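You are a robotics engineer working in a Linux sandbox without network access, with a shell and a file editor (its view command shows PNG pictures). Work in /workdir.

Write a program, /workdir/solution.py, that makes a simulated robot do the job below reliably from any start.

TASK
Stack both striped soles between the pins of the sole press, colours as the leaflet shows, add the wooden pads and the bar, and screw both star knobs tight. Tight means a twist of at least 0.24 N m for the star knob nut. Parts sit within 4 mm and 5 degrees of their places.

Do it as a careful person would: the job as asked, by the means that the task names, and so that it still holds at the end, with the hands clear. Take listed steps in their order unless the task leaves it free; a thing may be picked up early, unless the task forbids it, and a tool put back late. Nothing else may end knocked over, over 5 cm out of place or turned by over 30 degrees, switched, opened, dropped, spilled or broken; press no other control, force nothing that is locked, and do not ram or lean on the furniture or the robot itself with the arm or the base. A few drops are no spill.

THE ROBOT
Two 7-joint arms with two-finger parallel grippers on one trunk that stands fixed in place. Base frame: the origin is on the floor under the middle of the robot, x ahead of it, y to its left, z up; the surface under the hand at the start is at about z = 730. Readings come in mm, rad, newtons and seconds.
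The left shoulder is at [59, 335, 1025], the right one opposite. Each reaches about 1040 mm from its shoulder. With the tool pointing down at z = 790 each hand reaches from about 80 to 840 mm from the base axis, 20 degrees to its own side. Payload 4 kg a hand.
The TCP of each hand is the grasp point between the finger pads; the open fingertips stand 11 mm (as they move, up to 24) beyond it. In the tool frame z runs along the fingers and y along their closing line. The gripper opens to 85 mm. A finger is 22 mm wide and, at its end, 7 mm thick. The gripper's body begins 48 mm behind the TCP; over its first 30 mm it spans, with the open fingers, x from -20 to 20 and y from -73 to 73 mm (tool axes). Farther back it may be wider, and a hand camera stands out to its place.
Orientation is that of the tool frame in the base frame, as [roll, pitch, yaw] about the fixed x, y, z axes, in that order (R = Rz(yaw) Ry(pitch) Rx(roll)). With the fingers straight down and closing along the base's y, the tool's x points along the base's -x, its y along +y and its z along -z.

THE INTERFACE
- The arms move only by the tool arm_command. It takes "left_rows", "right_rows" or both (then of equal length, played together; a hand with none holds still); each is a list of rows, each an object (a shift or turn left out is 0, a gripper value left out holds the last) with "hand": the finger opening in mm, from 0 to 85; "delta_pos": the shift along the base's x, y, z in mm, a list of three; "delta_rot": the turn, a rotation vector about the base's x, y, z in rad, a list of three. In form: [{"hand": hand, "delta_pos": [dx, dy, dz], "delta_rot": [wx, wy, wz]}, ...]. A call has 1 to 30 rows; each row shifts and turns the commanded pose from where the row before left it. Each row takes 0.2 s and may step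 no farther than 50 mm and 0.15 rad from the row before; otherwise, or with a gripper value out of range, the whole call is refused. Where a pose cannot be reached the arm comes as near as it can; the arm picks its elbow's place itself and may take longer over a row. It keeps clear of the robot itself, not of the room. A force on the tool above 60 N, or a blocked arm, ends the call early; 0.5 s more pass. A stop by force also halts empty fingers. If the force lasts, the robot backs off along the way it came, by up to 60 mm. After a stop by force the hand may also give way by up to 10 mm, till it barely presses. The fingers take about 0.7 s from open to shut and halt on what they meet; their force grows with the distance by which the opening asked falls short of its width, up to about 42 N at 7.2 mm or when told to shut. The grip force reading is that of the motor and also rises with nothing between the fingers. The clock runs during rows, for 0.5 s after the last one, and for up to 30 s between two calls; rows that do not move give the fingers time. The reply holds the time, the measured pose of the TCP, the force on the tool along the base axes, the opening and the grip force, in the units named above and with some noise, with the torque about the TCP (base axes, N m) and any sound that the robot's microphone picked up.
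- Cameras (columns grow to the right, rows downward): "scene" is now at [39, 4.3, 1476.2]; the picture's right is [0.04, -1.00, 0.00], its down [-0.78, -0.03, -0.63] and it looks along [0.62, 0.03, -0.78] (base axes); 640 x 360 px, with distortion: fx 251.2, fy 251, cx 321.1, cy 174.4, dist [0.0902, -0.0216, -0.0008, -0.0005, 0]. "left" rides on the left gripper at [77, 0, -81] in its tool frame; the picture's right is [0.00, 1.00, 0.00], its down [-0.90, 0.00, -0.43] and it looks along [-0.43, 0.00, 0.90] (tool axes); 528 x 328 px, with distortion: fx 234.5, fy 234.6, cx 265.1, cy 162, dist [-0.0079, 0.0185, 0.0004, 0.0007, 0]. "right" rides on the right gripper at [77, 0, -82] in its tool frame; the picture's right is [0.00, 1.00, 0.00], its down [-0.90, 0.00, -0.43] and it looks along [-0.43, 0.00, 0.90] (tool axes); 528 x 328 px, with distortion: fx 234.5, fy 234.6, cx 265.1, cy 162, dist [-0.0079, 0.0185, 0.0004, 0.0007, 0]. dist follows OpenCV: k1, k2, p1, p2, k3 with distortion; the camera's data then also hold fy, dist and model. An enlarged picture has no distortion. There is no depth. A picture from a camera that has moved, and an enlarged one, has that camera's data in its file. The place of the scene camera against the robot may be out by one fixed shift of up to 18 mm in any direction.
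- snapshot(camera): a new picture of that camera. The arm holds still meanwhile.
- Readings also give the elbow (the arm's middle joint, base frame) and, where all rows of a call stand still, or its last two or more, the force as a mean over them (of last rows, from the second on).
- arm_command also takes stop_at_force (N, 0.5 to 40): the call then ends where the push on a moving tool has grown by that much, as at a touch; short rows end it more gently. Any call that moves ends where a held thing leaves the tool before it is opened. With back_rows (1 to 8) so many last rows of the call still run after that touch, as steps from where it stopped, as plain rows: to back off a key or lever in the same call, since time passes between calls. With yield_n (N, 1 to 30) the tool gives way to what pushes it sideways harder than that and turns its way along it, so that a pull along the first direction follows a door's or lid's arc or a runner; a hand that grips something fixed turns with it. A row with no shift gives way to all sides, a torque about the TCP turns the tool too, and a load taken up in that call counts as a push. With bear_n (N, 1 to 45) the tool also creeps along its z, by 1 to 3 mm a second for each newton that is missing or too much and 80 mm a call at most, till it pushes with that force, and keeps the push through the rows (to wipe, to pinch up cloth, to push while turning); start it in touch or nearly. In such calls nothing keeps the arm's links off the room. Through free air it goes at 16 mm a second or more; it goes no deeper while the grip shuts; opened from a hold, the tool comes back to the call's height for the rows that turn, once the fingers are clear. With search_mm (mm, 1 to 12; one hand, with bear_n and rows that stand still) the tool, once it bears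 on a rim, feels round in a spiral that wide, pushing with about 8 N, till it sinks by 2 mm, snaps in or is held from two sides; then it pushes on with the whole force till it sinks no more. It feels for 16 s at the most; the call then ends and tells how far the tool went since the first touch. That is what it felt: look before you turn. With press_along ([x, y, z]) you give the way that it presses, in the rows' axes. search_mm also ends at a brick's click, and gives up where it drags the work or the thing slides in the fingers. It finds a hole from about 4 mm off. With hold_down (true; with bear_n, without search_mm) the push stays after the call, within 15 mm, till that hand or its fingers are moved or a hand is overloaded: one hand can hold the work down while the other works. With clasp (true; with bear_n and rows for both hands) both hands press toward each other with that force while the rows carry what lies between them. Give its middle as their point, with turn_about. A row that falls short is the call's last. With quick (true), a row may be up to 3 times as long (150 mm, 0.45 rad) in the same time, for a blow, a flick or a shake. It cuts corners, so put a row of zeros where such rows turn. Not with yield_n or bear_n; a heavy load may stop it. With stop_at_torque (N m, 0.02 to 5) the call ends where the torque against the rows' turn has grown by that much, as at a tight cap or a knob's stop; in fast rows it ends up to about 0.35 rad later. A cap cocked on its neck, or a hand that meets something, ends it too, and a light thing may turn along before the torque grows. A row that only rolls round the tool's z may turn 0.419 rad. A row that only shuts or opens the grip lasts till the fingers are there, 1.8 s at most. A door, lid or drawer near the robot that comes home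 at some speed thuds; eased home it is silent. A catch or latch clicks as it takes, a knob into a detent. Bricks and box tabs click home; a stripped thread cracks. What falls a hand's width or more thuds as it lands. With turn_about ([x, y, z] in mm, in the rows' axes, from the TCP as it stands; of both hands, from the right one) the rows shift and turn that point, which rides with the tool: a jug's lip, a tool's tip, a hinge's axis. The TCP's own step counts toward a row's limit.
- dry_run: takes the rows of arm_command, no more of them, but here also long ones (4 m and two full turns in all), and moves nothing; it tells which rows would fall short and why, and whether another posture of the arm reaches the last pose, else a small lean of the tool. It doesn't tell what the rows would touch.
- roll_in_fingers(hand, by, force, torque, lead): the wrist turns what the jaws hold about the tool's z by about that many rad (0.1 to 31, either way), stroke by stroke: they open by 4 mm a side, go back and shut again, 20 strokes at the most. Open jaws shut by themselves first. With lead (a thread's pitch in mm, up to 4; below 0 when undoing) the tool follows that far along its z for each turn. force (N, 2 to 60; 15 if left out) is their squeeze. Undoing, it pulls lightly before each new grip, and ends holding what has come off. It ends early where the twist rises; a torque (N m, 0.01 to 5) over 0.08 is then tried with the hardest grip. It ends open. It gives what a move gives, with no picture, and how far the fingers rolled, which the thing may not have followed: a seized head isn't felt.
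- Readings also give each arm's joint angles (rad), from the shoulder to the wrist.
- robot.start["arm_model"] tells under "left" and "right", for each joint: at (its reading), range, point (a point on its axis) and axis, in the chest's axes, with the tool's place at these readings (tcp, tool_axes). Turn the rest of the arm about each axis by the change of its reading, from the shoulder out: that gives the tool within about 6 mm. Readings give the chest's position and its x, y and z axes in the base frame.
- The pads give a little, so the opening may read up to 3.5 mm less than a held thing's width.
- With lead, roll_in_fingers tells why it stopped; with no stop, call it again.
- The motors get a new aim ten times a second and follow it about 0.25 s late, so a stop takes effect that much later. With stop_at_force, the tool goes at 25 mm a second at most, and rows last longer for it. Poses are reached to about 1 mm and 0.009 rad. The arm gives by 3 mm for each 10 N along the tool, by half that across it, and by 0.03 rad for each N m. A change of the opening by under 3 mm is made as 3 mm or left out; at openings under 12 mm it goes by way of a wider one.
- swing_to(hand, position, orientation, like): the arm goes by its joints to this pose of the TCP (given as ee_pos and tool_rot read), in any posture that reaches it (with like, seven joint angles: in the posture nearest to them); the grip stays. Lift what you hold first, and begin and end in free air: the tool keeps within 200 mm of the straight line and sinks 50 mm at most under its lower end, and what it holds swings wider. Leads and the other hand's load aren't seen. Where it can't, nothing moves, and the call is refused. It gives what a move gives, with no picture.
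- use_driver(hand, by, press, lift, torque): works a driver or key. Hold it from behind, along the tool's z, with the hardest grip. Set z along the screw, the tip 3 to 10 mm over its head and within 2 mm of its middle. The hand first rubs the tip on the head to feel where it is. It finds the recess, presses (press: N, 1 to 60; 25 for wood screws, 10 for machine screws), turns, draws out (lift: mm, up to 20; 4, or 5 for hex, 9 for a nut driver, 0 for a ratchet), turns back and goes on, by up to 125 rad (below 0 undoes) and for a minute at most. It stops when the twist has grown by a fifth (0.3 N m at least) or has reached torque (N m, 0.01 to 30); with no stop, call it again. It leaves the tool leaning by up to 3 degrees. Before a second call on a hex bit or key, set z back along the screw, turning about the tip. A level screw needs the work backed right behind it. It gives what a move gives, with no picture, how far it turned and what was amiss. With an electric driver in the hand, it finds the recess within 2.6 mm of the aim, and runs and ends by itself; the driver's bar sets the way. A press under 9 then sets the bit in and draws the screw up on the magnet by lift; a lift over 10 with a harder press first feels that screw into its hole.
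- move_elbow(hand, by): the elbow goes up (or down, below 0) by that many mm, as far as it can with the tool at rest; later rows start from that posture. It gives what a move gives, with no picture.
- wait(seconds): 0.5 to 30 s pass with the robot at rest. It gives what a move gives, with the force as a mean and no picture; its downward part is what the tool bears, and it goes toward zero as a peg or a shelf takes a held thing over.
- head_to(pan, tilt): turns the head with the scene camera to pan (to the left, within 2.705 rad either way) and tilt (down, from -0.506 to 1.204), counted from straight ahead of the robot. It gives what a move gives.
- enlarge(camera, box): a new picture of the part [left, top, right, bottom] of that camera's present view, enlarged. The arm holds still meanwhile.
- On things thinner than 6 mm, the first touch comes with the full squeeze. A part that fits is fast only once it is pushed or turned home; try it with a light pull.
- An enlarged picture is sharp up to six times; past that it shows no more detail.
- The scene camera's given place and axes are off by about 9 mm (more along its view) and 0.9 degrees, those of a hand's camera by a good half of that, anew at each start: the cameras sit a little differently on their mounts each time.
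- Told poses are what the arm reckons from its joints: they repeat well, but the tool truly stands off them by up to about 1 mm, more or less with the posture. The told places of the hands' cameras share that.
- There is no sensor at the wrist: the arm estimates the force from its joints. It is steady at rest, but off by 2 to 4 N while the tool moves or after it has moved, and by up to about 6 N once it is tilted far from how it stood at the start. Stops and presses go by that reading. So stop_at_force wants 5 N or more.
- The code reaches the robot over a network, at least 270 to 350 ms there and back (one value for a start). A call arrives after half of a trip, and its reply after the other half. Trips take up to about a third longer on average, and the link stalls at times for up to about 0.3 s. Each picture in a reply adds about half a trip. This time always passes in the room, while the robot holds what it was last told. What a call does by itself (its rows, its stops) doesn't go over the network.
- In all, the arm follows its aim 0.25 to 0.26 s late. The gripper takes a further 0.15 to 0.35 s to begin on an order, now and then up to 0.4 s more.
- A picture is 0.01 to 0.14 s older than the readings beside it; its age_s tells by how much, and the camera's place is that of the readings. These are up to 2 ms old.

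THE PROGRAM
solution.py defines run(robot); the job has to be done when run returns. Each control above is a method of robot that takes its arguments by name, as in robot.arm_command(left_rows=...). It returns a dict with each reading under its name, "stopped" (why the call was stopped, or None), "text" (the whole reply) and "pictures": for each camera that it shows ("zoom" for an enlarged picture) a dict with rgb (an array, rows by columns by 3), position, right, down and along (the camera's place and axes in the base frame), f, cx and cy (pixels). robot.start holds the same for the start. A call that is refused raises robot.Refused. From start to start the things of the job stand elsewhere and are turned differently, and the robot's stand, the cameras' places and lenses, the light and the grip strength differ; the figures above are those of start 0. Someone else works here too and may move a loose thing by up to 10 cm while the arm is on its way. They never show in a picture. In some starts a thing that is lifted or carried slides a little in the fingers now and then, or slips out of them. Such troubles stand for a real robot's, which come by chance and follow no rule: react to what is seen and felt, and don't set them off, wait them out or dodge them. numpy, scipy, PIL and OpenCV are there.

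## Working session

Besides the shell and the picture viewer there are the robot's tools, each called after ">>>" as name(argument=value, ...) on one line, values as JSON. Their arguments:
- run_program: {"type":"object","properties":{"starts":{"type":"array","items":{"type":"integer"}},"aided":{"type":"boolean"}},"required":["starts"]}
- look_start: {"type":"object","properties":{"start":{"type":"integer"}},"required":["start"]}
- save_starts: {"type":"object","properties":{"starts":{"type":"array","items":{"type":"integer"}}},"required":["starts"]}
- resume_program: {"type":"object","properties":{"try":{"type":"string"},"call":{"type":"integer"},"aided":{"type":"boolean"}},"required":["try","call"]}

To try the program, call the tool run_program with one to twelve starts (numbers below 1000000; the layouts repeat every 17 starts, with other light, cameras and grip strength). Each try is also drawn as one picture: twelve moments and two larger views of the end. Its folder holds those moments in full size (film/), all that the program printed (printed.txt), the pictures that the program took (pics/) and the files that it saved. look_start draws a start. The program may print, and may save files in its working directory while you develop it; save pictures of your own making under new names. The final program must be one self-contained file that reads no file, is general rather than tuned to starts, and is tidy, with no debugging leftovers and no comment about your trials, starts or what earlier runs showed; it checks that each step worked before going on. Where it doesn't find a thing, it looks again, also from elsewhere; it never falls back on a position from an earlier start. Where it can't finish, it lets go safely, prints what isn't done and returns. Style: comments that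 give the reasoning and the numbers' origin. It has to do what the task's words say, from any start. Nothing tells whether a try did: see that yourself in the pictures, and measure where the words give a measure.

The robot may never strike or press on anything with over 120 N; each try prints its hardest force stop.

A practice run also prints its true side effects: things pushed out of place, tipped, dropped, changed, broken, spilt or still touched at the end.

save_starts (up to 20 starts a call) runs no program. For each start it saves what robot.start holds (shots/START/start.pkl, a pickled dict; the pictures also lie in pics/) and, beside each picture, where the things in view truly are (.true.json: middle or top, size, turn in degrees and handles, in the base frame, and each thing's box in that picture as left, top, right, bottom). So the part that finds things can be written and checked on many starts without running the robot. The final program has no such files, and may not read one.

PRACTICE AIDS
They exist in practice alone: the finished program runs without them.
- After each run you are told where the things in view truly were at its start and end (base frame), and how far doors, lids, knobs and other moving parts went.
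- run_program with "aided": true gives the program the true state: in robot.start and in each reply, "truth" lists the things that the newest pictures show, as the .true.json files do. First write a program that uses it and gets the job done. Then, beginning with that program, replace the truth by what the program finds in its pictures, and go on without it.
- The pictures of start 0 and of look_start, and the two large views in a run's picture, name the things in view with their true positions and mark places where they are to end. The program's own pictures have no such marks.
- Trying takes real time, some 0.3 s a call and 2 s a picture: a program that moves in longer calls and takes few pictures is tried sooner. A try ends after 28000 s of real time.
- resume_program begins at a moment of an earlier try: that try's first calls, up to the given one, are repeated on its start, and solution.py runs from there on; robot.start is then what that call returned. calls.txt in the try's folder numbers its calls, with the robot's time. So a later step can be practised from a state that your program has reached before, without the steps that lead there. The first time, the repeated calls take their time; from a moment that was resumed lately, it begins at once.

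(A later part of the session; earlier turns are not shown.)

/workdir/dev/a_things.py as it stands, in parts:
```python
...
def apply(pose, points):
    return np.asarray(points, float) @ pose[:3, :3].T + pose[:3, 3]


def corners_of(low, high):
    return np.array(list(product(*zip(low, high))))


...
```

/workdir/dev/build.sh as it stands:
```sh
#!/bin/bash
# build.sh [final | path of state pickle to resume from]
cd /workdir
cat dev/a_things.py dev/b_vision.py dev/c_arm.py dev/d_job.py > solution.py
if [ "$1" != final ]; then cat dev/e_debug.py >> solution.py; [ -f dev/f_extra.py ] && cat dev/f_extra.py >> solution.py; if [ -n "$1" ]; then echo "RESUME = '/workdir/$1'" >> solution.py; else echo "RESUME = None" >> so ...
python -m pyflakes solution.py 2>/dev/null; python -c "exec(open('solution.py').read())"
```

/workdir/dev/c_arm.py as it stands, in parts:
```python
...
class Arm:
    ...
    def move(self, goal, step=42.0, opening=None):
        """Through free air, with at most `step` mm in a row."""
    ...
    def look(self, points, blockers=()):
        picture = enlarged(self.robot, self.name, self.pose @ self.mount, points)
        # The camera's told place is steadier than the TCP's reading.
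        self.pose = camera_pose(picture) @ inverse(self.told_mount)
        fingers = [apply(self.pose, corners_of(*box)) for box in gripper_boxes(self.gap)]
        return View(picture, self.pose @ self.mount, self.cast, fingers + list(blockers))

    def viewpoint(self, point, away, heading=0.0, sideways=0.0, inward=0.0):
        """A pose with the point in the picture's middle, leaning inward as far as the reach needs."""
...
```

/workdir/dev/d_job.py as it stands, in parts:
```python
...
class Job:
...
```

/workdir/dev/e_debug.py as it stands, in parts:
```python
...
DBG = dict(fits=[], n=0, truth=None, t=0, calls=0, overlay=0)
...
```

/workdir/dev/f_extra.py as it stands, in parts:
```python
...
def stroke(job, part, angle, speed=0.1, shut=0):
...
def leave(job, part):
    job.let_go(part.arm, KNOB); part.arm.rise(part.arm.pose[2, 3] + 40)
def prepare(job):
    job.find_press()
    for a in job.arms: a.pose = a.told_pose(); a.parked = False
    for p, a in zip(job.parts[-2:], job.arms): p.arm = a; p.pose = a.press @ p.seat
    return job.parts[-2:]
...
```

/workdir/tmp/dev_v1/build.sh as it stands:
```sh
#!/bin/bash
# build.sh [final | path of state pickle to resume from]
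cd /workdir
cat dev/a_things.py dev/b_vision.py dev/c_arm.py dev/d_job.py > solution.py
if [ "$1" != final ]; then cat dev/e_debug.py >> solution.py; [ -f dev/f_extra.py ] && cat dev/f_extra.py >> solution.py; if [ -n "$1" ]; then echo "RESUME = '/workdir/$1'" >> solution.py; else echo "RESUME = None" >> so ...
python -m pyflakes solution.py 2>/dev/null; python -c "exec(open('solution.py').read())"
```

>>> resume_program(try="024_start16", call=369, aided=true)

```text
start 16: the program ran to its end; ended at 1346 s after 165 calls; force stops 0; side effects: none; picture: runs/026_start16/film.png
truly, at the start (base frame, mm): black sole layer middle [720.0, 269.0, 745.0], turned 88.0 degrees; orange sole layer middle [543.0, 364.0, 745.0], turned 88.0 degrees; white sole layer middle [716.0, 181.0, 745.0], turned 88.0 degrees; blue sole layer middle [537.0, 188.0, 745.0], turned 88.0 degrees; yellow sole layer middle [723.0, 357.0, 745.0], turned 88.0 degrees; pressure pad middle [540.0, 276.0, 749.0], turned 88.0 degrees; black sole layer middle [559.0, -366.0, 745.0], turned -79.0 degrees; orange sole layer middle [752.0, -418.0, 745.0], turned -79.0 degrees; white sole layer middle [542.0, -280.0, 745.0], turned -79.0 degrees; blue sole layer middle [735.0, -332.0, 745.0], turned -79.0 degrees; yellow sole layer middle [575.0, -453.0, 745.0], turned -79.0 degrees; pressure pad middle [718.0, -246.0, 749.0], turned -79.0 degrees; press bar middle [825.0, -29.0, 737.0], turned -96.0 degrees; star knob nut middle [491.0, -98.0, 740.0], turned -129.0 degrees; star knob nut middle [523.0, 38.0, 740.0], turned -9.0 degrees; slatted rest middle [630.0, 273.0, 736.0], turned -92.0 degrees
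truly, at the end (base frame, mm): black sole layer middle [650.0, 27.0, 745.0], turned 91.0 degrees; orange sole layer middle [650.0, 28.0, 751.0], turned 91.0 degrees; white sole layer middle [649.0, 28.0, 757.0], turned 91.0 degrees; blue sole layer middle [650.0, 28.0, 763.0], turned 91.0 degrees; yellow sole layer middle [650.0, 28.0, 769.0], turned 91.0 degrees; pressure pad middle [650.0, 28.0, 779.0], turned 90.0 degrees; black sole layer middle [649.0, -67.0, 745.0], turned -90.0 degrees; orange sole layer middle [650.0, -67.0, 751.0], turned -91.0 degrees; white sole layer middle [650.0, -67.0, 757.0], turned -91.0 degrees; blue sole layer middle [650.0, -68.0, 763.0], turned -91.0 degrees; yellow sole layer middle [650.0, -68.0, 768.0], turned -91.0 degrees; pressure pad middle [650.0, -68.0, 778.0], turned -90.0 degrees; press bar middle [650.0, -20.0, 793.0], turned -90.0 degrees; star knob nut middle [650.0, 96.0, 810.0], turned 103.0 degrees; star knob nut middle [650.0, -136.0, 810.0], turned -162.0 degrees; header card middle [645.0, -608.0, 805.0], turned 0.0 degrees
k', [650.0, 27.0, 745.0], 91.0, 180), ('orange', [650.0, 28.0, 751.0], 91.0, 180), ('white', [649.0, 28.0, 757.0], 91.0, 180), ('blue', [650.0, 28.0, 763.0], 91.0, 180), ('yellow', [650.0, 28.0, 769.0], 91.0, 180), ('pressure', [650.0, 28.0, 779.0], 90.0, 180), ('black', [649.0, -67.0, 745.0], -90.0, 0), ('orange', [650.0, -67.0, 751.0], -91.0, 0), ('white', [650.0, -67.0, 757.0], -91.0, 0), ('blue', [650.0, -68.0, 763.0], -91.0, 0), ('yellow', [650.0, -68.0, 768.0], -91.0, 0), ('pressure', [650.0, -68.0, 778.0], -90.0, 0), ('press', [650.0, -20.0, 793.0], -90.0, 0), ('star', [650.0, 96.0, 810.0], 103.0, 0), ('star', [650.0, -136.0, 810.0], -162.0, 0)]
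                                                                                                                                                                                                       
                                                                                                                                                                                                       
                                                                                                                                                                                                       
                                                                                                                                                                                                       
                                                                                                                                                                                                       
                                                                                                                                                                                                       
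                                                                                                                                                                                                       
                                                                                                                                                                                                       
                                                                                                                                                                                                       
END calls 511 t 1344.9 cpu 0.965134429
```

```bash
cd /workdir; grep -E "^S |^The|Trace|Error|STOP|EXTRA" runs/026_start16/printed.txt | grep -v taken | cut -c1-175
```

```text
S [356] right asked -138 turned -137 total  -137 (-0.38) z 811.0 bar [(792.0, 0)] | T start 0.18 end 0.04 still 0.00 open 0.00 => 0.04 0.00 | gap 34.0 34.0 f 39.9 F [-0.3, -0.
S [362] right asked -138 turned -138 total  -275 (-0.76) z 811.0 bar [(792.0, 0)] | T start 0.26 end 0.01 still 0.00 open 0.11 => -0.10 -0.11 | gap 35.1 35.1 f 39.8 F [-1.2, 0
S [375] left  asked  126 turned  126 total   126 (0.35) z 811.0 bar [(792.0, 0)] | T start 0.00 end -0.09 still -0.09 open -0.04 => -0.05 -0.05 | gap 34.8 34.8 f 39.5 F [3.0, 
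S [381] left  asked  126 turned  126 total   252 (0.70) z 810.0 bar [(792.0, 0)] | T start -0.04 end 0.03 still 0.02 open -0.06 => 0.09 0.08 | gap 35.1 35.1 f 40.3 F [2.2, 0.6
S [387] left  asked   29 turned   29 total   281 (0.78) z 810.0 bar [(792.0, 0)] | T start 0.11 end -0.03 still -0.02 open -0.03 => 0.00 0.01 | gap 34.4 34.4 f 40.0 F [0.6, 0.
S [393] left  asked   29 turned   14 total   295 (0.82) z 810.0 bar [(793.0, 0)] | T start -0.01 end 0.52 still 0.23 open 0.08 => 0.44 0.15 | gap 34.0 35.1 f 39.6 F [-0.7, -1.
S [399] left  asked   29 turned    4 total   299 (0.83) z 810.0 bar [(793.0, 0)] | T start -0.10 end 0.51 still -0.08 open -0.02 => 0.53 -0.06 | gap 35.1 35.1 f 40.1 F [1.8, -
S [405] left  asked   29 turned    7 total   306 (0.85) z 810.0 bar [(793.0, 0)] | T start -0.07 end 0.37 still 0.04 open -0.11 => 0.48 0.15 | gap 35.1 34.4 f 39.6 F [-0.6, 1.
S [417] right asked   34 turned   32 total  -243 (-0.68) z 811.0 bar [(793.0, 0)] | T start 0.26 end 0.35 still 0.33 open 0.23 => 0.12 0.10 | gap 35.1 35.1 f 39.2 F [-2.9, 0.8
S [423] right asked   34 turned   34 total  -209 (-0.58) z 811.0 bar [(793.0, 0)] | T start 0.25 end 0.31 still 0.18 open 0.11 => 0.20 0.07 | gap 34.8 34.8 f 39.8 F [0.3, -0.7
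S [429] right asked   34 turned   34 total  -175 (-0.49) z 811.0 bar [(793.0, 0)] | T start 0.39 end 0.36 still 0.19 open 0.14 => 0.22 0.05 | gap 34.4 34.4 f 39.5 F [-0.6, 0.0
S [435] right asked   34 turned   33 total  -142 (-0.39) z 811.0 bar [(793.0, 0)] | T start 0.15 end 0.47 still 0.52 open 0.26 => 0.21 0.26 | gap 34.0 34.0 f 39.7 F [0.2, -1.1
S [441] right asked   34 turned   29 total  -113 (-0.31) z 811.0 bar [(793.0, 0)] | T start -0.19 end 0.67 still 0.57 open 0.17 => 0.50 0.40 | gap 34.4 34.4 f 39.8 F [0.9, -0.
S [447] right asked   34 turned   29 total   -84 (-0.23) z 810.0 bar [(793.0, 0)] | T start 0.01 end 0.88 still 0.55 open 0.20 => 0.68 0.35 | gap 34.4 34.4 f 39.8 F [0.3, -0.9
S [453] right asked   34 turned   28 total   -56 (-0.16) z 810.0 bar [(793.0, 0)] | T start 0.38 end 0.91 still 0.74 open 0.29 => 0.62 0.45 | gap 34.4 34.4 f 39.9 F [0.1, -0.8
S [459] right asked   34 turned    3 total   -53 (-0.15) z 810.0 bar [(793.0, 0)] | T start 0.26 end 0.64 still 0.43 open 0.15 => 0.49 0.28 | gap 34.0 34.0 f 39.6 F [-0.4, -0.
S [465] right asked   34 turned    1 total   -52 (-0.14) z 810.0 bar [(793.0, 0)] | T start -0.04 end 0.57 still 0.36 open 0.07 => 0.50 0.29 | gap 34.4 34.0 f 39.7 F [-0.2, -2
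S [477] left  asked   34 turned   -1 total   305 (0.85) z 810.0 bar [(793.0, 0)] | T start 0.08 end 0.63 still 0.58 open -0.12 => 0.75 0.70 | gap 34.4 34.8 f 40.0 F [1.1, 2.6,
S [483] left  asked   34 turned    0 total   305 (0.85) z 810.0 bar [(793.0, 0)] | T start 0.01 end 0.75 still 0.19 open 0.11 => 0.64 0.08 | gap 34.4 34.8 f 38.9 F [1.9, -2.9,
S [494] left  asked  -34 turned    0 total   305 (0.85) z 810.0 bar [(793.0, 0)] | T start 0.33 end -0.25 still -0.11 open -0.10 => -0.15 -0.01 | gap 34.8 34.4 f 39.7 F [0.6, 
S [506] right asked  -34 turned  -31 total   -83 (-0.23) z 810.0 bar [(793.0, 0)] | T start 0.02 end -0.39 still 0.09 open 0.17 => -0.56 -0.08 | gap 34.0 34.4 f 39.8 F [-0.8, 
```

```bash
cd /workdir
cat > dev/f_exp.py <<'E'

def do(self):
    left, right = prepare(self)
    stroke(self, left, 2.2, 0.3); stroke(self, left, 2.2, 0.3)
    for k in range(8): stroke(self, left, 0.15, 0.03)
    stroke(self, left, 0.6); leave(self, left)
    for a in (-0.1, -0.2, -0.6, -2.4, -2.4): stroke(self, right, a, min(abs(a) / 3, 0.3))
    leave(self, right)
    for a in (0.1, 0.1, -0.1, -0.2, -0.6): stroke(self, left, a, abs(a) / 3)
    leave(self, left)
Job.do = do
E
cat dev/f_lib.py dev/f_exp.py > dev/f_extra.py; dev/build.sh runs/024_start16/s346.pkl
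```

```text
(no output)
```

>>> resume_program(try="024_start16", call=369, aided=true)

```text
start 16: the program ran to its end; ended at 1295 s after 148 calls; force stops 0; side effects: none; picture: runs/027_start16/film.png
truly, at the start (base frame, mm): black sole layer middle [720.0, 269.0, 745.0], turned 88.0 degrees; orange sole layer middle [543.0, 364.0, 745.0], turned 88.0 degrees; white sole layer middle [716.0, 181.0, 745.0], turned 88.0 degrees; blue sole layer middle [537.0, 188.0, 745.0], turned 88.0 degrees; yellow sole layer middle [723.0, 357.0, 745.0], turned 88.0 degrees; pressure pad middle [540.0, 276.0, 749.0], turned 88.0 degrees; black sole layer middle [559.0, -366.0, 745.0], turned -79.0 degrees; orange sole layer middle [752.0, -418.0, 745.0], turned -79.0 degrees; white sole layer middle [542.0, -280.0, 745.0], turned -79.0 degrees; blue sole layer middle [735.0, -332.0, 745.0], turned -79.0 degrees; yellow sole layer middle [575.0, -453.0, 745.0], turned -79.0 degrees; pressure pad middle [718.0, -246.0, 749.0], turned -79.0 degrees; press bar middle [825.0, -29.0, 737.0], turned -96.0 degrees; star knob nut middle [491.0, -98.0, 740.0], turned -129.0 degrees; star knob nut middle [523.0, 38.0, 740.0], turned -9.0 degrees; slatted rest middle [630.0, 273.0, 736.0], turned -92.0 degrees
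truly, at the end (base frame, mm): black sole layer middle [650.0, 27.0, 745.0], turned 91.0 degrees; orange sole layer middle [650.0, 28.0, 751.0], turned 91.0 degrees; white sole layer middle [649.0, 28.0, 757.0], turned 91.0 degrees; blue sole layer middle [650.0, 28.0, 763.0], turned 91.0 degrees; yellow sole layer middle [650.0, 28.0, 769.0], turned 91.0 degrees; pressure pad middle [650.0, 28.0, 779.0], turned 90.0 degrees; black sole layer middle [649.0, -67.0, 745.0], turned -90.0 degrees; orange sole layer middle [650.0, -67.0, 751.0], turned -91.0 degrees; white sole layer middle [650.0, -67.0, 757.0], turned -91.0 degrees; blue sole layer middle [650.0, -68.0, 763.0], turned -91.0 degrees; yellow sole layer middle [650.0, -68.0, 768.0], turned -91.0 degrees; pressure pad middle [650.0, -68.0, 778.0], turned -90.0 degrees; press bar middle [650.0, -20.0, 793.0], turned -90.0 degrees; star knob nut middle [650.0, 96.0, 810.0], turned 126.0 degrees; star knob nut middle [650.0, -136.0, 810.0], turned 118.0 degrees; header card middle [645.0, -608.0, 805.0], turned 0.0 degrees
ck', [650.0, 27.0, 745.0], 91.0, 180), ('orange', [650.0, 28.0, 751.0], 91.0, 180), ('white', [649.0, 28.0, 757.0], 91.0, 180), ('blue', [650.0, 28.0, 763.0], 91.0, 180), ('yellow', [650.0, 28.0, 769.0], 91.0, 180), ('pressure', [650.0, 28.0, 779.0], 90.0, 180), ('black', [649.0, -67.0, 745.0], -90.0, 0), ('orange', [650.0, -67.0, 751.0], -91.0, 0), ('white', [650.0, -67.0, 757.0], -91.0, 0), ('blue', [650.0, -68.0, 763.0], -91.0, 0), ('yellow', [650.0, -68.0, 768.0], -91.0, 0), ('pressure', [650.0, -68.0, 778.0], -90.0, 0), ('press', [650.0, -20.0, 793.0], -90.0, 0), ('star', [650.0, 96.0, 810.0], 126.0, 0), ('star', [650.0, -136.0, 810.0], 118.0, 0)]
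                                                                                                                                                                                                       
                                                                                                                                                                                                       
                                                                                                                                                                                                       
                                                                                                                                                                                                       
                                                                                                                                                                                                       
                                                                                                                                                                                                       
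                                                                                                                                                                                                       
                                                                                                                                                                                                       
                                                                                                                                                                                                       
END calls 494 t 1294.3 cpu 0.870668543
```

```bash
cd /workdir; grep -E "^S |^The|Trace|Error|STOP|EXTRA" runs/027_start16/printed.txt | grep -v taken | cut -c1-175
```

```text
S [356] left  asked  126 turned  126 total   126 (0.35) z 811.0 bar [(792.0, 0)] | T start -0.06 end -0.07 still -0.11 open -0.08 => 0.01 -0.03 | gap 34.8 34.8 f 39.8 F [-0.1,
S [362] left  asked  126 turned  126 total   252 (0.70) z 810.0 bar [(792.0, 0)] | T start -0.05 end -0.02 still -0.01 open -0.02 => 0.00 0.01 | gap 35.1 35.1 f 39.0 F [-0.3, 
S [368] left  asked    9 turned    9 total   261 (0.72) z 810.0 bar [(792.0, 0)] | T start -0.02 end 0.09 still 0.08 open 0.07 => 0.02 0.01 | gap 35.1 35.1 f 39.8 F [-0.2, 0.3
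S [374] left  asked    9 turned    8 total   269 (0.75) z 810.0 bar [(792.0, 0)] | T start -0.05 end 0.06 still 0.05 open 0.11 => -0.05 -0.06 | gap 34.0 34.0 f 38.6 F [-0.5, 2
S [380] left  asked    9 turned    9 total   278 (0.77) z 810.0 bar [(792.0, 0)] | T start 0.00 end -0.09 still -0.11 open -0.10 => 0.01 -0.01 | gap 35.1 35.1 f 39.4 F [0.3, 0
S [386] left  asked    9 turned    5 total   283 (0.79) z 810.0 bar [(793.0, 0)] | T start -0.12 end 0.37 still 0.32 open -0.06 => 0.43 0.38 | gap 35.1 35.1 f 39.7 F [-0.5, 0.
S [392] left  asked    9 turned    0 total   283 (0.79) z 810.0 bar [(793.0, 0)] | T start 0.09 end 0.48 still 0.47 open 0.10 => 0.38 0.37 | gap 34.8 35.1 f 39.3 F [-0.2, -1.6
S [398] left  asked    9 turned    0 total   283 (0.79) z 810.0 bar [(793.0, 0)] | T start 0.34 end 0.51 still 0.33 open 0.09 => 0.42 0.24 | gap 34.8 35.1 f 39.2 F [2.7, -1.1,
S [404] left  asked    9 turned    0 total   283 (0.79) z 810.0 bar [(793.0, 0)] | T start -0.02 end 0.41 still 0.12 open -0.07 => 0.48 0.19 | gap 34.8 35.1 f 39.7 F [-0.8, -0
S [410] left  asked    9 turned    0 total   283 (0.79) z 810.0 bar [(793.0, 0)] | T start -0.16 end 0.55 still 0.19 open 0.09 => 0.46 0.10 | gap 34.8 35.1 f 39.1 F [0.0, 2.9,
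S [416] left  asked   34 turned    0 total   283 (0.79) z 810.0 bar [(793.0, 0)] | T start 0.06 end 0.28 still 0.10 open -0.01 => 0.29 0.11 | gap 34.8 34.4 f 39.6 F [-0.4, 0.4
S [429] right asked   -6 turned    0 total     0 (0.00) z 810.0 bar [(793.0, 0)] | T start -0.20 end -0.35 still 0.28 open 0.22 => -0.57 0.06 | gap 34.8 35.1 f 40.0 F [-1.9, 0
S [435] right asked  -11 turned   -1 total    -1 (-0.00) z 810.0 bar [(793.0, 0)] | T start 0.40 end -0.25 still 0.38 open 0.26 => -0.51 0.12 | gap 34.4 35.1 f 39.7 F [-0.9, 0
S [441] right asked  -34 turned    0 total    -1 (-0.00) z 810.0 bar [(793.0, 0)] | T start 0.68 end 0.07 still 0.66 open 0.25 => -0.18 0.41 | gap 35.1 34.8 f 40.0 F [-0.1, 0.
S [447] right asked -138 turned   -1 total    -2 (-0.01) z 810.0 bar [(793.0, 0)] | T start 0.03 end -0.26 still 0.31 open 0.17 => -0.43 0.14 | gap 34.4 35.1 f 39.8 F [0.0, -0
S [453] right asked -138 turned   -1 total    -3 (-0.01) z 810.0 bar [(793.0, 0)] | T start 0.24 end -0.24 still 0.01 open 0.23 => -0.47 -0.22 | gap 34.4 35.1 f 40.2 F [-0.7, 
S [465] left  asked    6 turned    0 total   283 (0.79) z 810.0 bar [(793.0, 0)] | T start 0.12 end 0.39 still 0.17 open -0.06 => 0.45 0.23 | gap 35.1 35.1 f 38.8 F [1.8, -2.4
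S [471] left  asked    6 turned    0 total   283 (0.79) z 810.0 bar [(793.0, 0)] | T start -0.17 end 0.23 still 0.18 open -0.08 => 0.31 0.26 | gap 35.1 35.1 f 40.0 F [0.5, -0.
S [477] left  asked   -6 turned    0 total   283 (0.79) z 810.0 bar [(793.0, 0)] | T start 0.11 end -0.27 still -0.27 open -0.09 => -0.18 -0.18 | gap 35.1 35.1 f 39.6 F [4.1, 
S [483] left  asked  -11 turned    0 total   283 (0.79) z 810.0 bar [(793.0, 0)] | T start -0.51 end -0.11 still 0.07 open 0.08 => -0.19 -0.01 | gap 35.1 34.8 f 40.3 F [0.9, -
S [489] left  asked  -34 turned   -1 total   282 (0.78) z 810.0 bar [(793.0, 0)] | T start -0.27 end -0.66 still -0.30 open 0.00 => -0.66 -0.30 | gap 34.0 34.4 f 39.1 F [2.6, 
```

```bash
cd /workdir
cat > dev/f_exp.py <<'E'

def do(self):
    left, right = prepare(self)
    R = right.arm; point = apply(R.press, [0, -131, 55])
    def post():
        R.move(R.viewpoint(point, 175, -1.57, 0.55), opening=85); R.parked = True
    def shot(tag):
        v = R.look([point + d for d in corners_of((-20, -10, -10), (20, 10, 15))])
        pickle.dump((v.rgb.astype(np.float16), v.pose, v.f, v.centre, R.press), open('side_%03d_%s.pkl' % (DBG['calls'], tag), 'wb'))
    stroke(self, right, -2.4, 0.3); stroke(self, right, -2.4, 0.3); leave(self, right); post(); shot('start')
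    for a in [2.2, 1.2, 0.5, 0.3] + [0.12] * 12 + [0.5, 0.5]:
        stroke(self, left, a, min(a / 3, 0.3)); shot('L%d' % left.total)
    leave(self, left); R.parked = False
    for a in (-0.2, -2.4, -2.4): stroke(self, right, a, min(abs(a) / 3, 0.3))
    leave(self, right); post(); shot('undone')
    for a in (0.1, 0.1, -0.1, -0.2, -0.6, -0.6): stroke(self, left, a, abs(a) / 3); shot('L%d' % left.total)
    leave(self, left)
Job.do = do
E
cat dev/f_lib.py dev/f_exp.py > dev/f_extra.py; dev/build.sh runs/024_start16/s346.pkl
```

```text
(no output)
```

>>> resume_program(try="024_start16", call=369, aided=true)

```text
start 16: the program ran to its end; ended at 1383 s after 228 calls; force stops 0; side effects: none; picture: runs/028_start16/film.png
truly, at the start (base frame, mm): black sole layer middle [720.0, 269.0, 745.0], turned 88.0 degrees; orange sole layer middle [543.0, 364.0, 745.0], turned 88.0 degrees; white sole layer middle [716.0, 181.0, 745.0], turned 88.0 degrees; blue sole layer middle [537.0, 188.0, 745.0], turned 88.0 degrees; yellow sole layer middle [723.0, 357.0, 745.0], turned 88.0 degrees; pressure pad middle [540.0, 276.0, 749.0], turned 88.0 degrees; black sole layer middle [559.0, -366.0, 745.0], turned -79.0 degrees; orange sole layer middle [752.0, -418.0, 745.0], turned -79.0 degrees; white sole layer middle [542.0, -280.0, 745.0], turned -79.0 degrees; blue sole layer middle [735.0, -332.0, 745.0], turned -79.0 degrees; yellow sole layer middle [575.0, -453.0, 745.0], turned -79.0 degrees; pressure pad middle [718.0, -246.0, 749.0], turned -79.0 degrees; press bar middle [825.0, -29.0, 737.0], turned -96.0 degrees; star knob nut middle [491.0, -98.0, 740.0], turned -129.0 degrees; star knob nut middle [523.0, 38.0, 740.0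], turned -9.0 degrees; slatted rest middle [630.0, 273.0, 736.0], turned -92.0 degrees
truly, at the end (base frame, mm): black sole layer middle [650.0, 27.0, 745.0], turned 91.0 degrees; orange sole layer middle [650.0, 28.0, 751.0], turned 91.0 degrees; white sole layer middle [649.0, 28.0, 757.0], turned 91.0 degrees; blue sole layer middle [650.0, 28.0, 763.0], turned 91.0 degrees; yellow sole layer middle [650.0, 28.0, 769.0], turned 91.0 degrees; pressure pad middle [650.0, 28.0, 779.0], turned 90.0 degrees; black sole layer middle [649.0, -67.0, 745.0], turned -90.0 degrees; orange sole layer middle [650.0, -67.0, 751.0], turned -91.0 degrees; white sole layer middle [650.0, -67.0, 757.0], turned -91.0 degrees; blue sole layer middle [650.0, -68.0, 763.0], turned -91.0 degrees; yellow sole layer middle [650.0, -68.0, 768.0], turned -91.0 degrees; pressure pad middle [650.0, -68.0, 778.0], turned -90.0 degrees; press bar middle [651.0, -20.0, 793.0], turned -90.0 degrees; star knob nut middle [650.0, 96.0, 810.0], turned 159.0 degrees; star knob nut middle [650.0, -136.0, 812.0], turned -32.0 degrees; slatted rest middle [647.0, -349.0, 736.0], turned -79.0 degrees
ck', [650.0, 27.0, 745.0], 91.0, 180), ('orange', [650.0, 28.0, 751.0], 91.0, 180), ('white', [649.0, 28.0, 757.0], 91.0, 180), ('blue', [650.0, 28.0, 763.0], 91.0, 180), ('yellow', [650.0, 28.0, 769.0], 91.0, 180), ('pressure', [650.0, 28.0, 779.0], 90.0, 180), ('black', [649.0, -67.0, 745.0], -90.0, 0), ('orange', [650.0, -67.0, 751.0], -91.0, 0), ('white', [650.0, -67.0, 757.0], -91.0, 0), ('blue', [650.0, -68.0, 763.0], -91.0, 0), ('yellow', [650.0, -68.0, 768.0], -91.0, 0), ('pressure', [650.0, -68.0, 778.0], -90.0, 0), ('press', [651.0, -20.0, 793.0], -90.0, 0), ('star', [650.0, 96.0, 810.0], 159.0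, 0), ('star', [650.0, -136.0, 812.0], -32.0, 0)]
                                                                                                                                                                                                       
                                                                                                                                                                                                       
                                                                                                                                                                                                       
                                                                                                                                                                                                       
                                                                                                                                                                                                       
                                                                                                                                                                                                       
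                                                                                                                                                                                                       
                                                                                                                                                                                                       
                                                                                                                                                                                                       
END calls 574 t 1382.0 cpu 2.230309474
```

```bash
cd /workdir; grep -E "^S |^The|Trace|Error|STOP|EXTRA|^Stopped" runs/028_start16/printed.txt | grep -v taken | cut -c1-150; ls runs/028_start16 | grep side
```

```text
S [356] right asked -138 turned -137 total  -137 (-0.38) z 811.0 bar [(792.0, 0)] | T start 0.19 end 0.16 still 0.18 open 0.17 => -0.01 0.01 | gap 34.
S [362] right asked -138 turned -138 total  -275 (-0.76) z 811.0 bar [(792.0, 0)] | T start 0.15 end 0.13 still 0.12 open 0.18 => -0.05 -0.06 | gap 35
S [376] left  asked  126 turned  126 total   126 (0.35) z 811.0 bar [(792.0, 0)] | T start 0.05 end -0.01 still 0.00 open 0.01 => -0.02 -0.01 | gap 34
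S [383] left  asked   69 turned   69 total   195 (0.54) z 810.0 bar [(792.0, 0)] | T start -0.06 end -0.07 still -0.05 open -0.07 => 0.00 0.02 | gap 3
S [390] left  asked   29 turned   29 total   224 (0.62) z 810.0 bar [(792.0, 0)] | T start 0.11 end -0.01 still -0.07 open -0.04 => 0.03 -0.03 | gap 3
S [397] left  asked   17 turned   17 total   241 (0.67) z 810.0 bar [(792.0, 0)] | T start 0.01 end -0.03 still -0.06 open 0.02 => -0.05 -0.08 | gap 3
S [404] left  asked    7 turned    7 total   248 (0.69) z 810.0 bar [(792.0, 0)] | T start -0.02 end 0.00 still -0.01 open 0.02 => -0.02 -0.03 | gap 3
S [411] left  asked    7 turned    6 total   254 (0.71) z 810.0 bar [(792.0, 0)] | T start 0.00 end -0.07 still -0.08 open -0.09 => 0.02 0.01 | gap 35
S [418] left  asked    7 turned    7 total   261 (0.72) z 810.0 bar [(792.0, 0)] | T start -0.02 end 0.06 still 0.07 open -0.06 => 0.12 0.13 | gap 34.
S [425] left  asked    7 turned    7 total   268 (0.74) z 810.0 bar [(792.0, 0)] | T start -0.08 end -0.05 still -0.05 open -0.05 => 0.00 0.00 | gap 3
S [432] left  asked    7 turned    7 total   275 (0.76) z 810.0 bar [(792.0, 0)] | T start -0.09 end -0.04 still -0.05 open -0.04 => 0.00 -0.01 | gap 
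S [439] left  asked    7 turned    7 total   282 (0.78) z 810.0 bar [(792.0, 0)] | T start 0.01 end -0.06 still -0.07 open -0.06 => 0.00 -0.01 | gap 3
S [446] left  asked    7 turned    7 total   289 (0.80) z 810.0 bar [(793.0, 0)] | T start -0.21 end 0.17 still 0.02 open 0.03 => 0.14 -0.01 | gap 35.
S [453] left  asked    7 turned    8 total   297 (0.82) z 810.0 bar [(793.0, 0)] | T start -0.06 end 0.14 still -0.09 open -0.07 => 0.21 -0.02 | gap 3
S [460] left  asked    7 turned    1 total   298 (0.83) z 810.0 bar [(793.0, 0)] | T start -0.01 end 0.45 still -0.31 open -0.12 => 0.57 -0.19 | gap 3
S [467] left  asked    7 turned    1 total   299 (0.83) z 810.0 bar [(793.0, 0)] | T start -0.12 end 0.27 still -0.07 open -0.11 => 0.38 0.04 | gap 34
S [474] left  asked    7 turned    1 total   300 (0.83) z 810.0 bar [(793.0, 0)] | T start -0.21 end 0.18 still 0.01 open 0.01 => 0.17 0.00 | gap 34.8
S [481] left  asked    7 turned    0 total   300 (0.83) z 810.0 bar [(793.0, 0)] | T start -0.16 end 0.07 still -0.16 open -0.05 => 0.12 -0.11 | gap 3
S [488] left  asked   29 turned    6 total   306 (0.85) z 810.0 bar [(793.0, 0)] | T start 0.01 end 0.43 still -0.04 open -0.11 => 0.54 0.07 | gap 35.
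S [495] left  asked   29 turned   25 total   331 (0.92) z 810.0 bar [(793.0, 0)] | T start -0.10 end 0.50 still -0.01 open 0.04 => 0.46 -0.05 | gap 34
S [508] right asked  -11 turned  -22 total  -297 (-0.82) z 811.0 bar [(793.0, 0)] | T start 0.16 end 0.09 still 0.12 open 0.17 => -0.08 -0.05 | gap 35
S [514] right asked -138 turned -138 total  -435 (-1.21) z 812.0 bar [(793.0, 0)] | T start 0.11 end 0.00 still 0.03 open 0.09 => -0.09 -0.06 | gap 34
S [520] right asked -138 turned -138 total  -573 (-1.59) z 812.0 bar [(793.0, 1)] | T start 0.24 end 0.13 still 0.17 open 0.12 => 0.01 0.05 | gap 35.1
S [533] left  asked    6 turned   -2 total   329 (0.91) z 810.0 bar [(793.0, 1)] | T start -0.16 end 0.28 still -0.01 open -0.09 => 0.37 0.08 | gap 34
S [540] left  asked    6 turned    0 total   329 (0.91) z 810.0 bar [(793.0, 1)] | T start -0.26 end 0.12 still -0.18 open -0.18 => 0.30 0.00 | gap 34
S [547] left  asked   -6 turned   -5 total   324 (0.90) z 810.0 bar [(793.0, 1)] | T start -0.23 end -0.32 still -0.11 open 0.01 => -0.33 -0.12 | gap 
S [554] left  asked  -11 turned   -6 total   318 (0.88) z 810.0 bar [(793.0, 1)] | T start 0.01 end -0.15 still -0.04 open 0.02 => -0.17 -0.06 | gap 3
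S [561] left  asked  -34 turned  -34 total   284 (0.79) z 810.0 bar [(793.0, 0)] | T start -0.04 end -0.17 still -0.16 open -0.18 => 0.01 0.02 | gap 3
S [568] left  asked  -34 turned  -35 total   249 (0.69) z 810.0 bar [(793.0, 0)] | T start 0.02 end -0.07 still -0.02 open -0.05 => -0.02 0.03 | gap 3
side_367_start.pkl
side_377_L126.pkl
side_384_L195.pkl
side_391_L224.pkl
side_398_L241.pkl
side_405_L248.pkl
side_412_L254.pkl
side_419_L261.pkl
side_426_L268.pkl
side_433_L275.pkl
side_440_L282.pkl
side_447_L289.pkl
side_454_L297.pkl
side_461_L298.pkl
side_468_L299.pkl
side_475_L300.pkl
side_482_L300.pkl
side_489_L306.pkl
side_496_L331.pkl
side_525_undone.pkl
side_534_L329.pkl
side_541_L329.pkl
side_548_L324.pkl
side_555_L318.pkl
side_562_L284.pkl
side_569_L249.pkl
```

```bash
cd /workdir; ls; ls dev; wc -l dev/*.py; cat dev/build.sh; cat dev/sum.sh
```

```text
dev
pics
runs
shots
solution.py
start0
tmp
a_things.py
b_vision.py
base0.py
build.sh
c_arm.py
d_job.py
e_debug.py
f_exp.py
f_extra.py
f_lib.py
fit0.py
fit1.py
fk.py
mont.py
mv.py
off.py
sum.sh
t_fingers.py
t_gap.py
t_gap2.py
t_grip.py
t_scene.py
  221 dev/a_things.py
  263 dev/b_vision.py
   36 dev/base0.py
  281 dev/c_arm.py
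  538 dev/d_job.py
  126 dev/e_debug.py
   18 dev/f_exp.py
   61 dev/f_extra.py
   43 dev/f_lib.py
   51 dev/fit0.py
   48 dev/fit1.py
   15 dev/fk.py
   10 dev/mont.py
   23 dev/mv.py
   19 dev/off.py
   24 dev/t_fingers.py
   14 dev/t_gap.py
   17 dev/t_gap2.py
   16 dev/t_grip.py
   18 dev/t_scene.py
 1842 total
#!/bin/bash
# build.sh [final | path of state pickle to resume from]
cd /workdir
cat dev/a_things.py dev/b_vision.py dev/c_arm.py dev/d_job.py > solution.py
if [ "$1" != final ]; then cat dev/e_debug.py >> solution.py; [ -f dev/f_extra.py ] && cat dev/f_extra.py >> solution.py; if [ -n "$1" ]; then echo "RESUME = '/workdir/$1'" >> solution.py; else echo "RESUME = None" >> solution.py; fi; fi
python -m pyflakes solution.py 2>/dev/null; python -c "exec(open('solution.py').read())"
#!/bin/bash
# short summary of runs given by number
cd /workdir
for n in "$@"; do for d in runs/${n}_*; do echo "##### $d"; grep -E "^The |^Stopped|^Not done|^END|^FINAL|TWIST|Traceback|Error|STOP|OVERLOOK|FAILED|EXTRA|^CAL" $d/printed.txt | grep -v "twist at the wrist" | cut -c1-700; done; done
```

```bash
cd /workdir; cat dev/a_things.py
```

```text
"""Stacks two striped soles in the sole press, adds the pads and the bar, and tightens both knobs.

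Every thing is found by its outline: a coarse search in a picture redrawn as seen from above, then
a fit of the thing's edges to the picture. The clearances (0.8 mm at the pins and the studs) are
smaller than the errors of the told poses, so each part is lined up from a picture that shows both
the part in the fingers and the press: what is wrong with that camera's place then cancels.

Units are mm, rad and N. Poses are 4 x 4 matrices in the base frame.
"""
from collections import namedtuple
from dataclasses import dataclass
from itertools import product

import cv2
import numpy as np
from scipy.interpolate import CubicSpline
from scipy.optimize import least_squares
from scipy.spatial.transform import Rotation


# ------------------------------------------------------------------------------------ poses

def shift(x=0.0, y=0.0, z=0.0):
    pose = np.eye(4)
    pose[:3, 3] = x, y, z
    return pose


def turn(x=0.0, y=0.0, z=0.0):
    """The turn given by a rotation vector."""
    pose = np.eye(4)
    pose[:3, :3] = Rotation.from_rotvec([x, y, z]).as_matrix()
    return pose


def inverse(pose):
    return np.linalg.inv(pose)


def apply(pose, points):
    return np.asarray(points, float) @ pose[:3, :3].T + pose[:3, 3]


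def corners_of(low, high):
    return np.array(list(product(*zip(low, high))))


def rotvec(pose):
    return Rotation.from_matrix(pose[:3, :3]).as_rotvec()


def difference(a, b):
    """The shift and the turn that take pose a to pose b, in a's axes."""
    step = inverse(a) @ b
    return np.r_[step[:3, 3], rotvec(step)]


def stepped(pose, step):
    """The counterpart of difference."""
    return pose @ shift(*step[:3]) @ turn(*step[3:])


def yaw_of(pose):
    return np.arctan2(pose[1, 0], pose[0, 0])


def tilt_of(pose):
    return np.arccos(np.clip(pose[2, 2], -1, 1))


def distance(a, b):
    return np.linalg.norm(a[:3, 3] - b[:3, 3])


def levelled(pose):
    return shift(*pose[:3, 3]) @ turn(z=yaw_of(pose))


def raised(pose, by):
    return shift(z=by) @ pose


def wrapped(angle, period=2 * np.pi):
    return (angle + period / 2) % period - period / 2


# ----------------------------------------------------------------------------------- things
# All sizes are measured from enlarged hand camera pictures taken from several sides. A thing's
# origin is the middle of its top face. The press has x toward the toes and y to the left.

TABLE_Z = 730.0
COLOURS = ("black", "orange", "white", "blue", "yellow")  # the leaflet's steps 2 to 6, bottom first
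PLATE_SIZE, PLATE_HEIGHT, SLAT_HEIGHT = (188.0, 268.0), 12.0, 12.0
LAYER_HEIGHT, PAD_HEIGHT = 6.0, 14.0
SOLE_Y = 47.6  # each sole's middle lies this far to its side of the plate's middle
PIN_HEIGHT, PIN_RADIUS = 42.0, 3.0
RIGHT_PINS = ((-70.5, -67.1), (-70.0, -29.4), (32.9, -80.3), (36.7, -14.5), (69.1, -60.8), (72.5, -23.6))
STUD_Y, STUD_HEIGHT, STUD_RADIUS, STUD_PITCH = 116.0, 76.0, 4.0, 1.25  # M8
BAR_SIZE, BAR_HEIGHT, BAR_HOLE_RADIUS = (26.0, 262.0), 14.0, 4.75
KNOB_HEIGHT, STAR_HEIGHT, KNOB_HOLE_RADIUS = 21.0, 13.5, 4.25
THREAD_LENGTH = 7.7  # a knob slides onto its stud up to this far from the bar
TIGHT = 0.24  # N m, from the task

# The right sole's outline, anticlockwise, x toward the toe; the left one is its mirror image.
SOLE_OUTLINE = np.array([
    (73.1, 16.6), (67.3, 23.2), (59.0, 27.0), (50.0, 28.9), (41.0, 29.4), (31.9, 28.5),
    (23.1, 26.5), (14.5, 23.8), (6.1, 20.7), (-2.3, 17.7), (-10.8, 15.3), (-19.5, 14.5),
    (-28.3, 15.3), (-37.0, 17.0), (-45.8, 18.9), (-55.0, 19.6), (-64.2, 17.3), (-71.3, 11.5),
    (-74.4, 3.2), (-74.3, -5.8), (-71.0, -13.7), (-64.6, -18.7), (-56.5, -21.0), (-47.8, -21.9),
    (-38.7, -22.2), (-29.7, -22.4), (-20.8, -23.2), (-12.0, -24.4), (-3.1, -25.8), (5.7, -27.4),
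    (14.6, -28.8), (23.5, -29.4), (32.2, -28.9), (40.8, -27.2), (49.0, -24.1), (56.6, -19.8),
    (63.1, -14.4), (68.7, -8.1), (73.0, -0.4), (74.7, 8.1)])

# The columns of an outline, which has one row for each of its points.
POINT, OUTWARD, WALL, PAINTED = slice(0, 3), slice(3, 6), 6, 7


def outline(xy, wall, painted=False):
    """A closed edge with the material on its left, over a side wall that goes `wall` mm down."""
    along = np.roll(xy, -1, 0) - np.roll(xy, 1, 0)
    along /= np.linalg.norm(along, axis=1, keepdims=True)
    one = np.ones(len(xy))
    return np.c_[xy, 0 * one, along[:, 1], -along[:, 0], 0 * one, wall * one, painted * one]


def sole_outline(side, wall, painted=False):
    corners = SOLE_OUTLINE if side < 0 else SOLE_OUTLINE[::-1] * [1, -1]
    curve = CubicSpline(np.arange(len(corners) + 1), np.r_[corners, corners[:1]], bc_type="periodic")
    return outline(curve(np.arange(0, len(corners), 0.25)), wall, painted)


def box_outline(size, wall, spacing):
    corners = np.array([(1, -1), (1, 1), (-1, 1), (-1, -1)]) * np.array(size) / 2
    sides = []
    for a, b in zip(corners, np.roll(corners, -1, 0)):
        length = np.linalg.norm(b - a)
        xy = np.linspace(a, b, max(int(length / spacing), 12))
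        sides.append(outline(xy, wall)[1:-1])  # the corners are rounded
    return np.vstack(sides)


def hole_outline(y, radius):
    angle = np.linspace(2 * np.pi, 0, 24, endpoint=False)
    return outline(np.c_[radius * np.cos(angle), y + radius * np.sin(angle)], 0.0)


def knob_outline():
    angle = np.linspace(0, 2 * np.pi, 80, endpoint=False)
    radius = 16.7 + 1.75 * np.cos(5 * angle)  # five lobes, one of them on the x axis
    star = outline(np.c_[radius * np.cos(angle), radius * np.sin(angle)], STAR_HEIGHT)
    return np.r_[star, hole_outline(0.0, KNOB_HOLE_RADIUS)]


def painted_sole(side):
    """The white line on the plate: 1.5 mm wide, just inside the sole's edge."""
    line = sole_outline(side, 0.0, painted=True)[::2]
    line[:, POINT] += [0, side * SOLE_Y, 0] - 0.75 * line[:, OUTWARD]
    return line


# place: the pose of the fingertips' middle, x along the pads; width: the thing's, between them;
# shut: the opening to ask for; leans, rolls: the turns of the hand that it allows, about the
# closing line and across it; offsets: the shifts along x that it allows.
Handle = namedtuple("Handle", "place width shut leans rolls offsets", defaults=((0.0,), (0.0,), (0.0,)))
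# edges: its outline; spots: (x, y, colour) on its top; period: the turn after which it looks alike.
Thing = namedtuple("Thing", "name edges spots height period handle", defaults=(None,))


def sole_part(side, colour):
    """A pad or a layer. Both are taken at the waist, where there are no pins."""
    leans = np.linspace(-0.42, 0.42, 13)
    if colour == "wood":
        name, height = "pad", PAD_HEIGHT
        # Here the edges are parallel over the 22 mm of a finger, so that the grip cannot twist it.
        handle = Handle(shift(-25.2, side * 3.2, 3.5 - height) @ turn(z=side * 0.066), 39.8, 0.0, leans)
    else:
        name, height = colour + " layer", LAYER_HEIGHT
        # Foam squeezes out of a shallow grip, so the tips go below its bottom, 3 mm clear of the
        # slat under its heel. On so thin a thing the jaws first shut with their full force, to
        # 28 mm. Asked for more than that, they spring back and may lose it; 28 mm gives 12 to 16 N.
        handle = Handle(shift(-23.2, side * 3.4, -1.5 - height) @ turn(z=side * 0.066), 39.8, 28.0, leans)
    spots = [(x, 0, colour) for x in (-55, -30, 0, 25, 50)]
    return Thing(("left " if side > 0 else "right ") + name, sole_outline(side, height), spots, height,
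                 2 * np.pi, handle)


def squeezed(thing, gap):
    """The thing as it looks between fingers with that gap: foam gets narrower all along."""
    if not thing.handle.shut:
        return thing
    place, edges = thing.handle.place, thing.edges.copy()
    narrower = np.diag([1, min((gap - 0.5) / thing.handle.width, 1), 1, 1])
    edges[:, POINT] = apply(place @ narrower @ inverse(place), edges[:, POINT])
    return thing._replace(edges=edges)


PLATE_EDGES = box_outline(PLATE_SIZE, PLATE_HEIGHT, 5.0)
PRESS_LINES = Thing("press", np.r_[painted_sole(1), painted_sole(-1)],
                    [(x, y, "green") for x in (-50, 50) for y in (-105, 0, 105)], PLATE_HEIGHT, 2 * np.pi)
PRESS = PRESS_LINES._replace(edges=np.r_[PLATE_EDGES, PRESS_LINES.edges])
# The bar lies behind the press, often beyond the reach of an upright hand.
BAR = Thing("bar", np.r_[box_outline(BAR_SIZE, BAR_HEIGHT, 3.0), hole_outline(STUD_Y, BAR_HOLE_RADIUS),
                         hole_outline(-STUD_Y, BAR_HOLE_RADIUS)],
            [(0, STUD_Y, "hole"), (0, -STUD_Y, "hole"), (0, 0, "grey")], BAR_HEIGHT, np.pi,
            Handle(shift(z=1.5 - BAR_HEIGHT) @ turn(z=np.pi / 2), BAR_SIZE[0], 0.0,
                   np.linspace(-0.64, 0.64, 9), np.linspace(-0.21, 0.21, 13), np.linspace(-36, 36, 7)))
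# The pads close on the star's lobes, alike from all sides. The hand has to be upright, since it
# turns the knob about its own axis.
KNOB = Thing("knob", knob_outline(), [(x, y, "black") for x in (-7, 7) for y in (-7, 7)], KNOB_HEIGHT,
             2 * np.pi / 5, Handle(shift(z=1.5 - STAR_HEIGHT), 34.3, 0.0))


def press_tops():
    """Points on the upper edges of the press itself: what a hand from above may hit."""
    posts = [(x, side * y, PIN_HEIGHT, PIN_RADIUS) for x, y in RIGHT_PINS for side in (1, -1)]
    posts += [(0, side * STUD_Y, STUD_HEIGHT, STUD_RADIUS) for side in (1, -1)]
    rims = [(x + radius * np.cos(angle), y + radius * np.sin(angle), z)
            for x, y, z, radius in posts for angle in np.arange(8) * np.pi / 4]
    return np.r_[PLATE_EDGES[:, POINT], rims]
```

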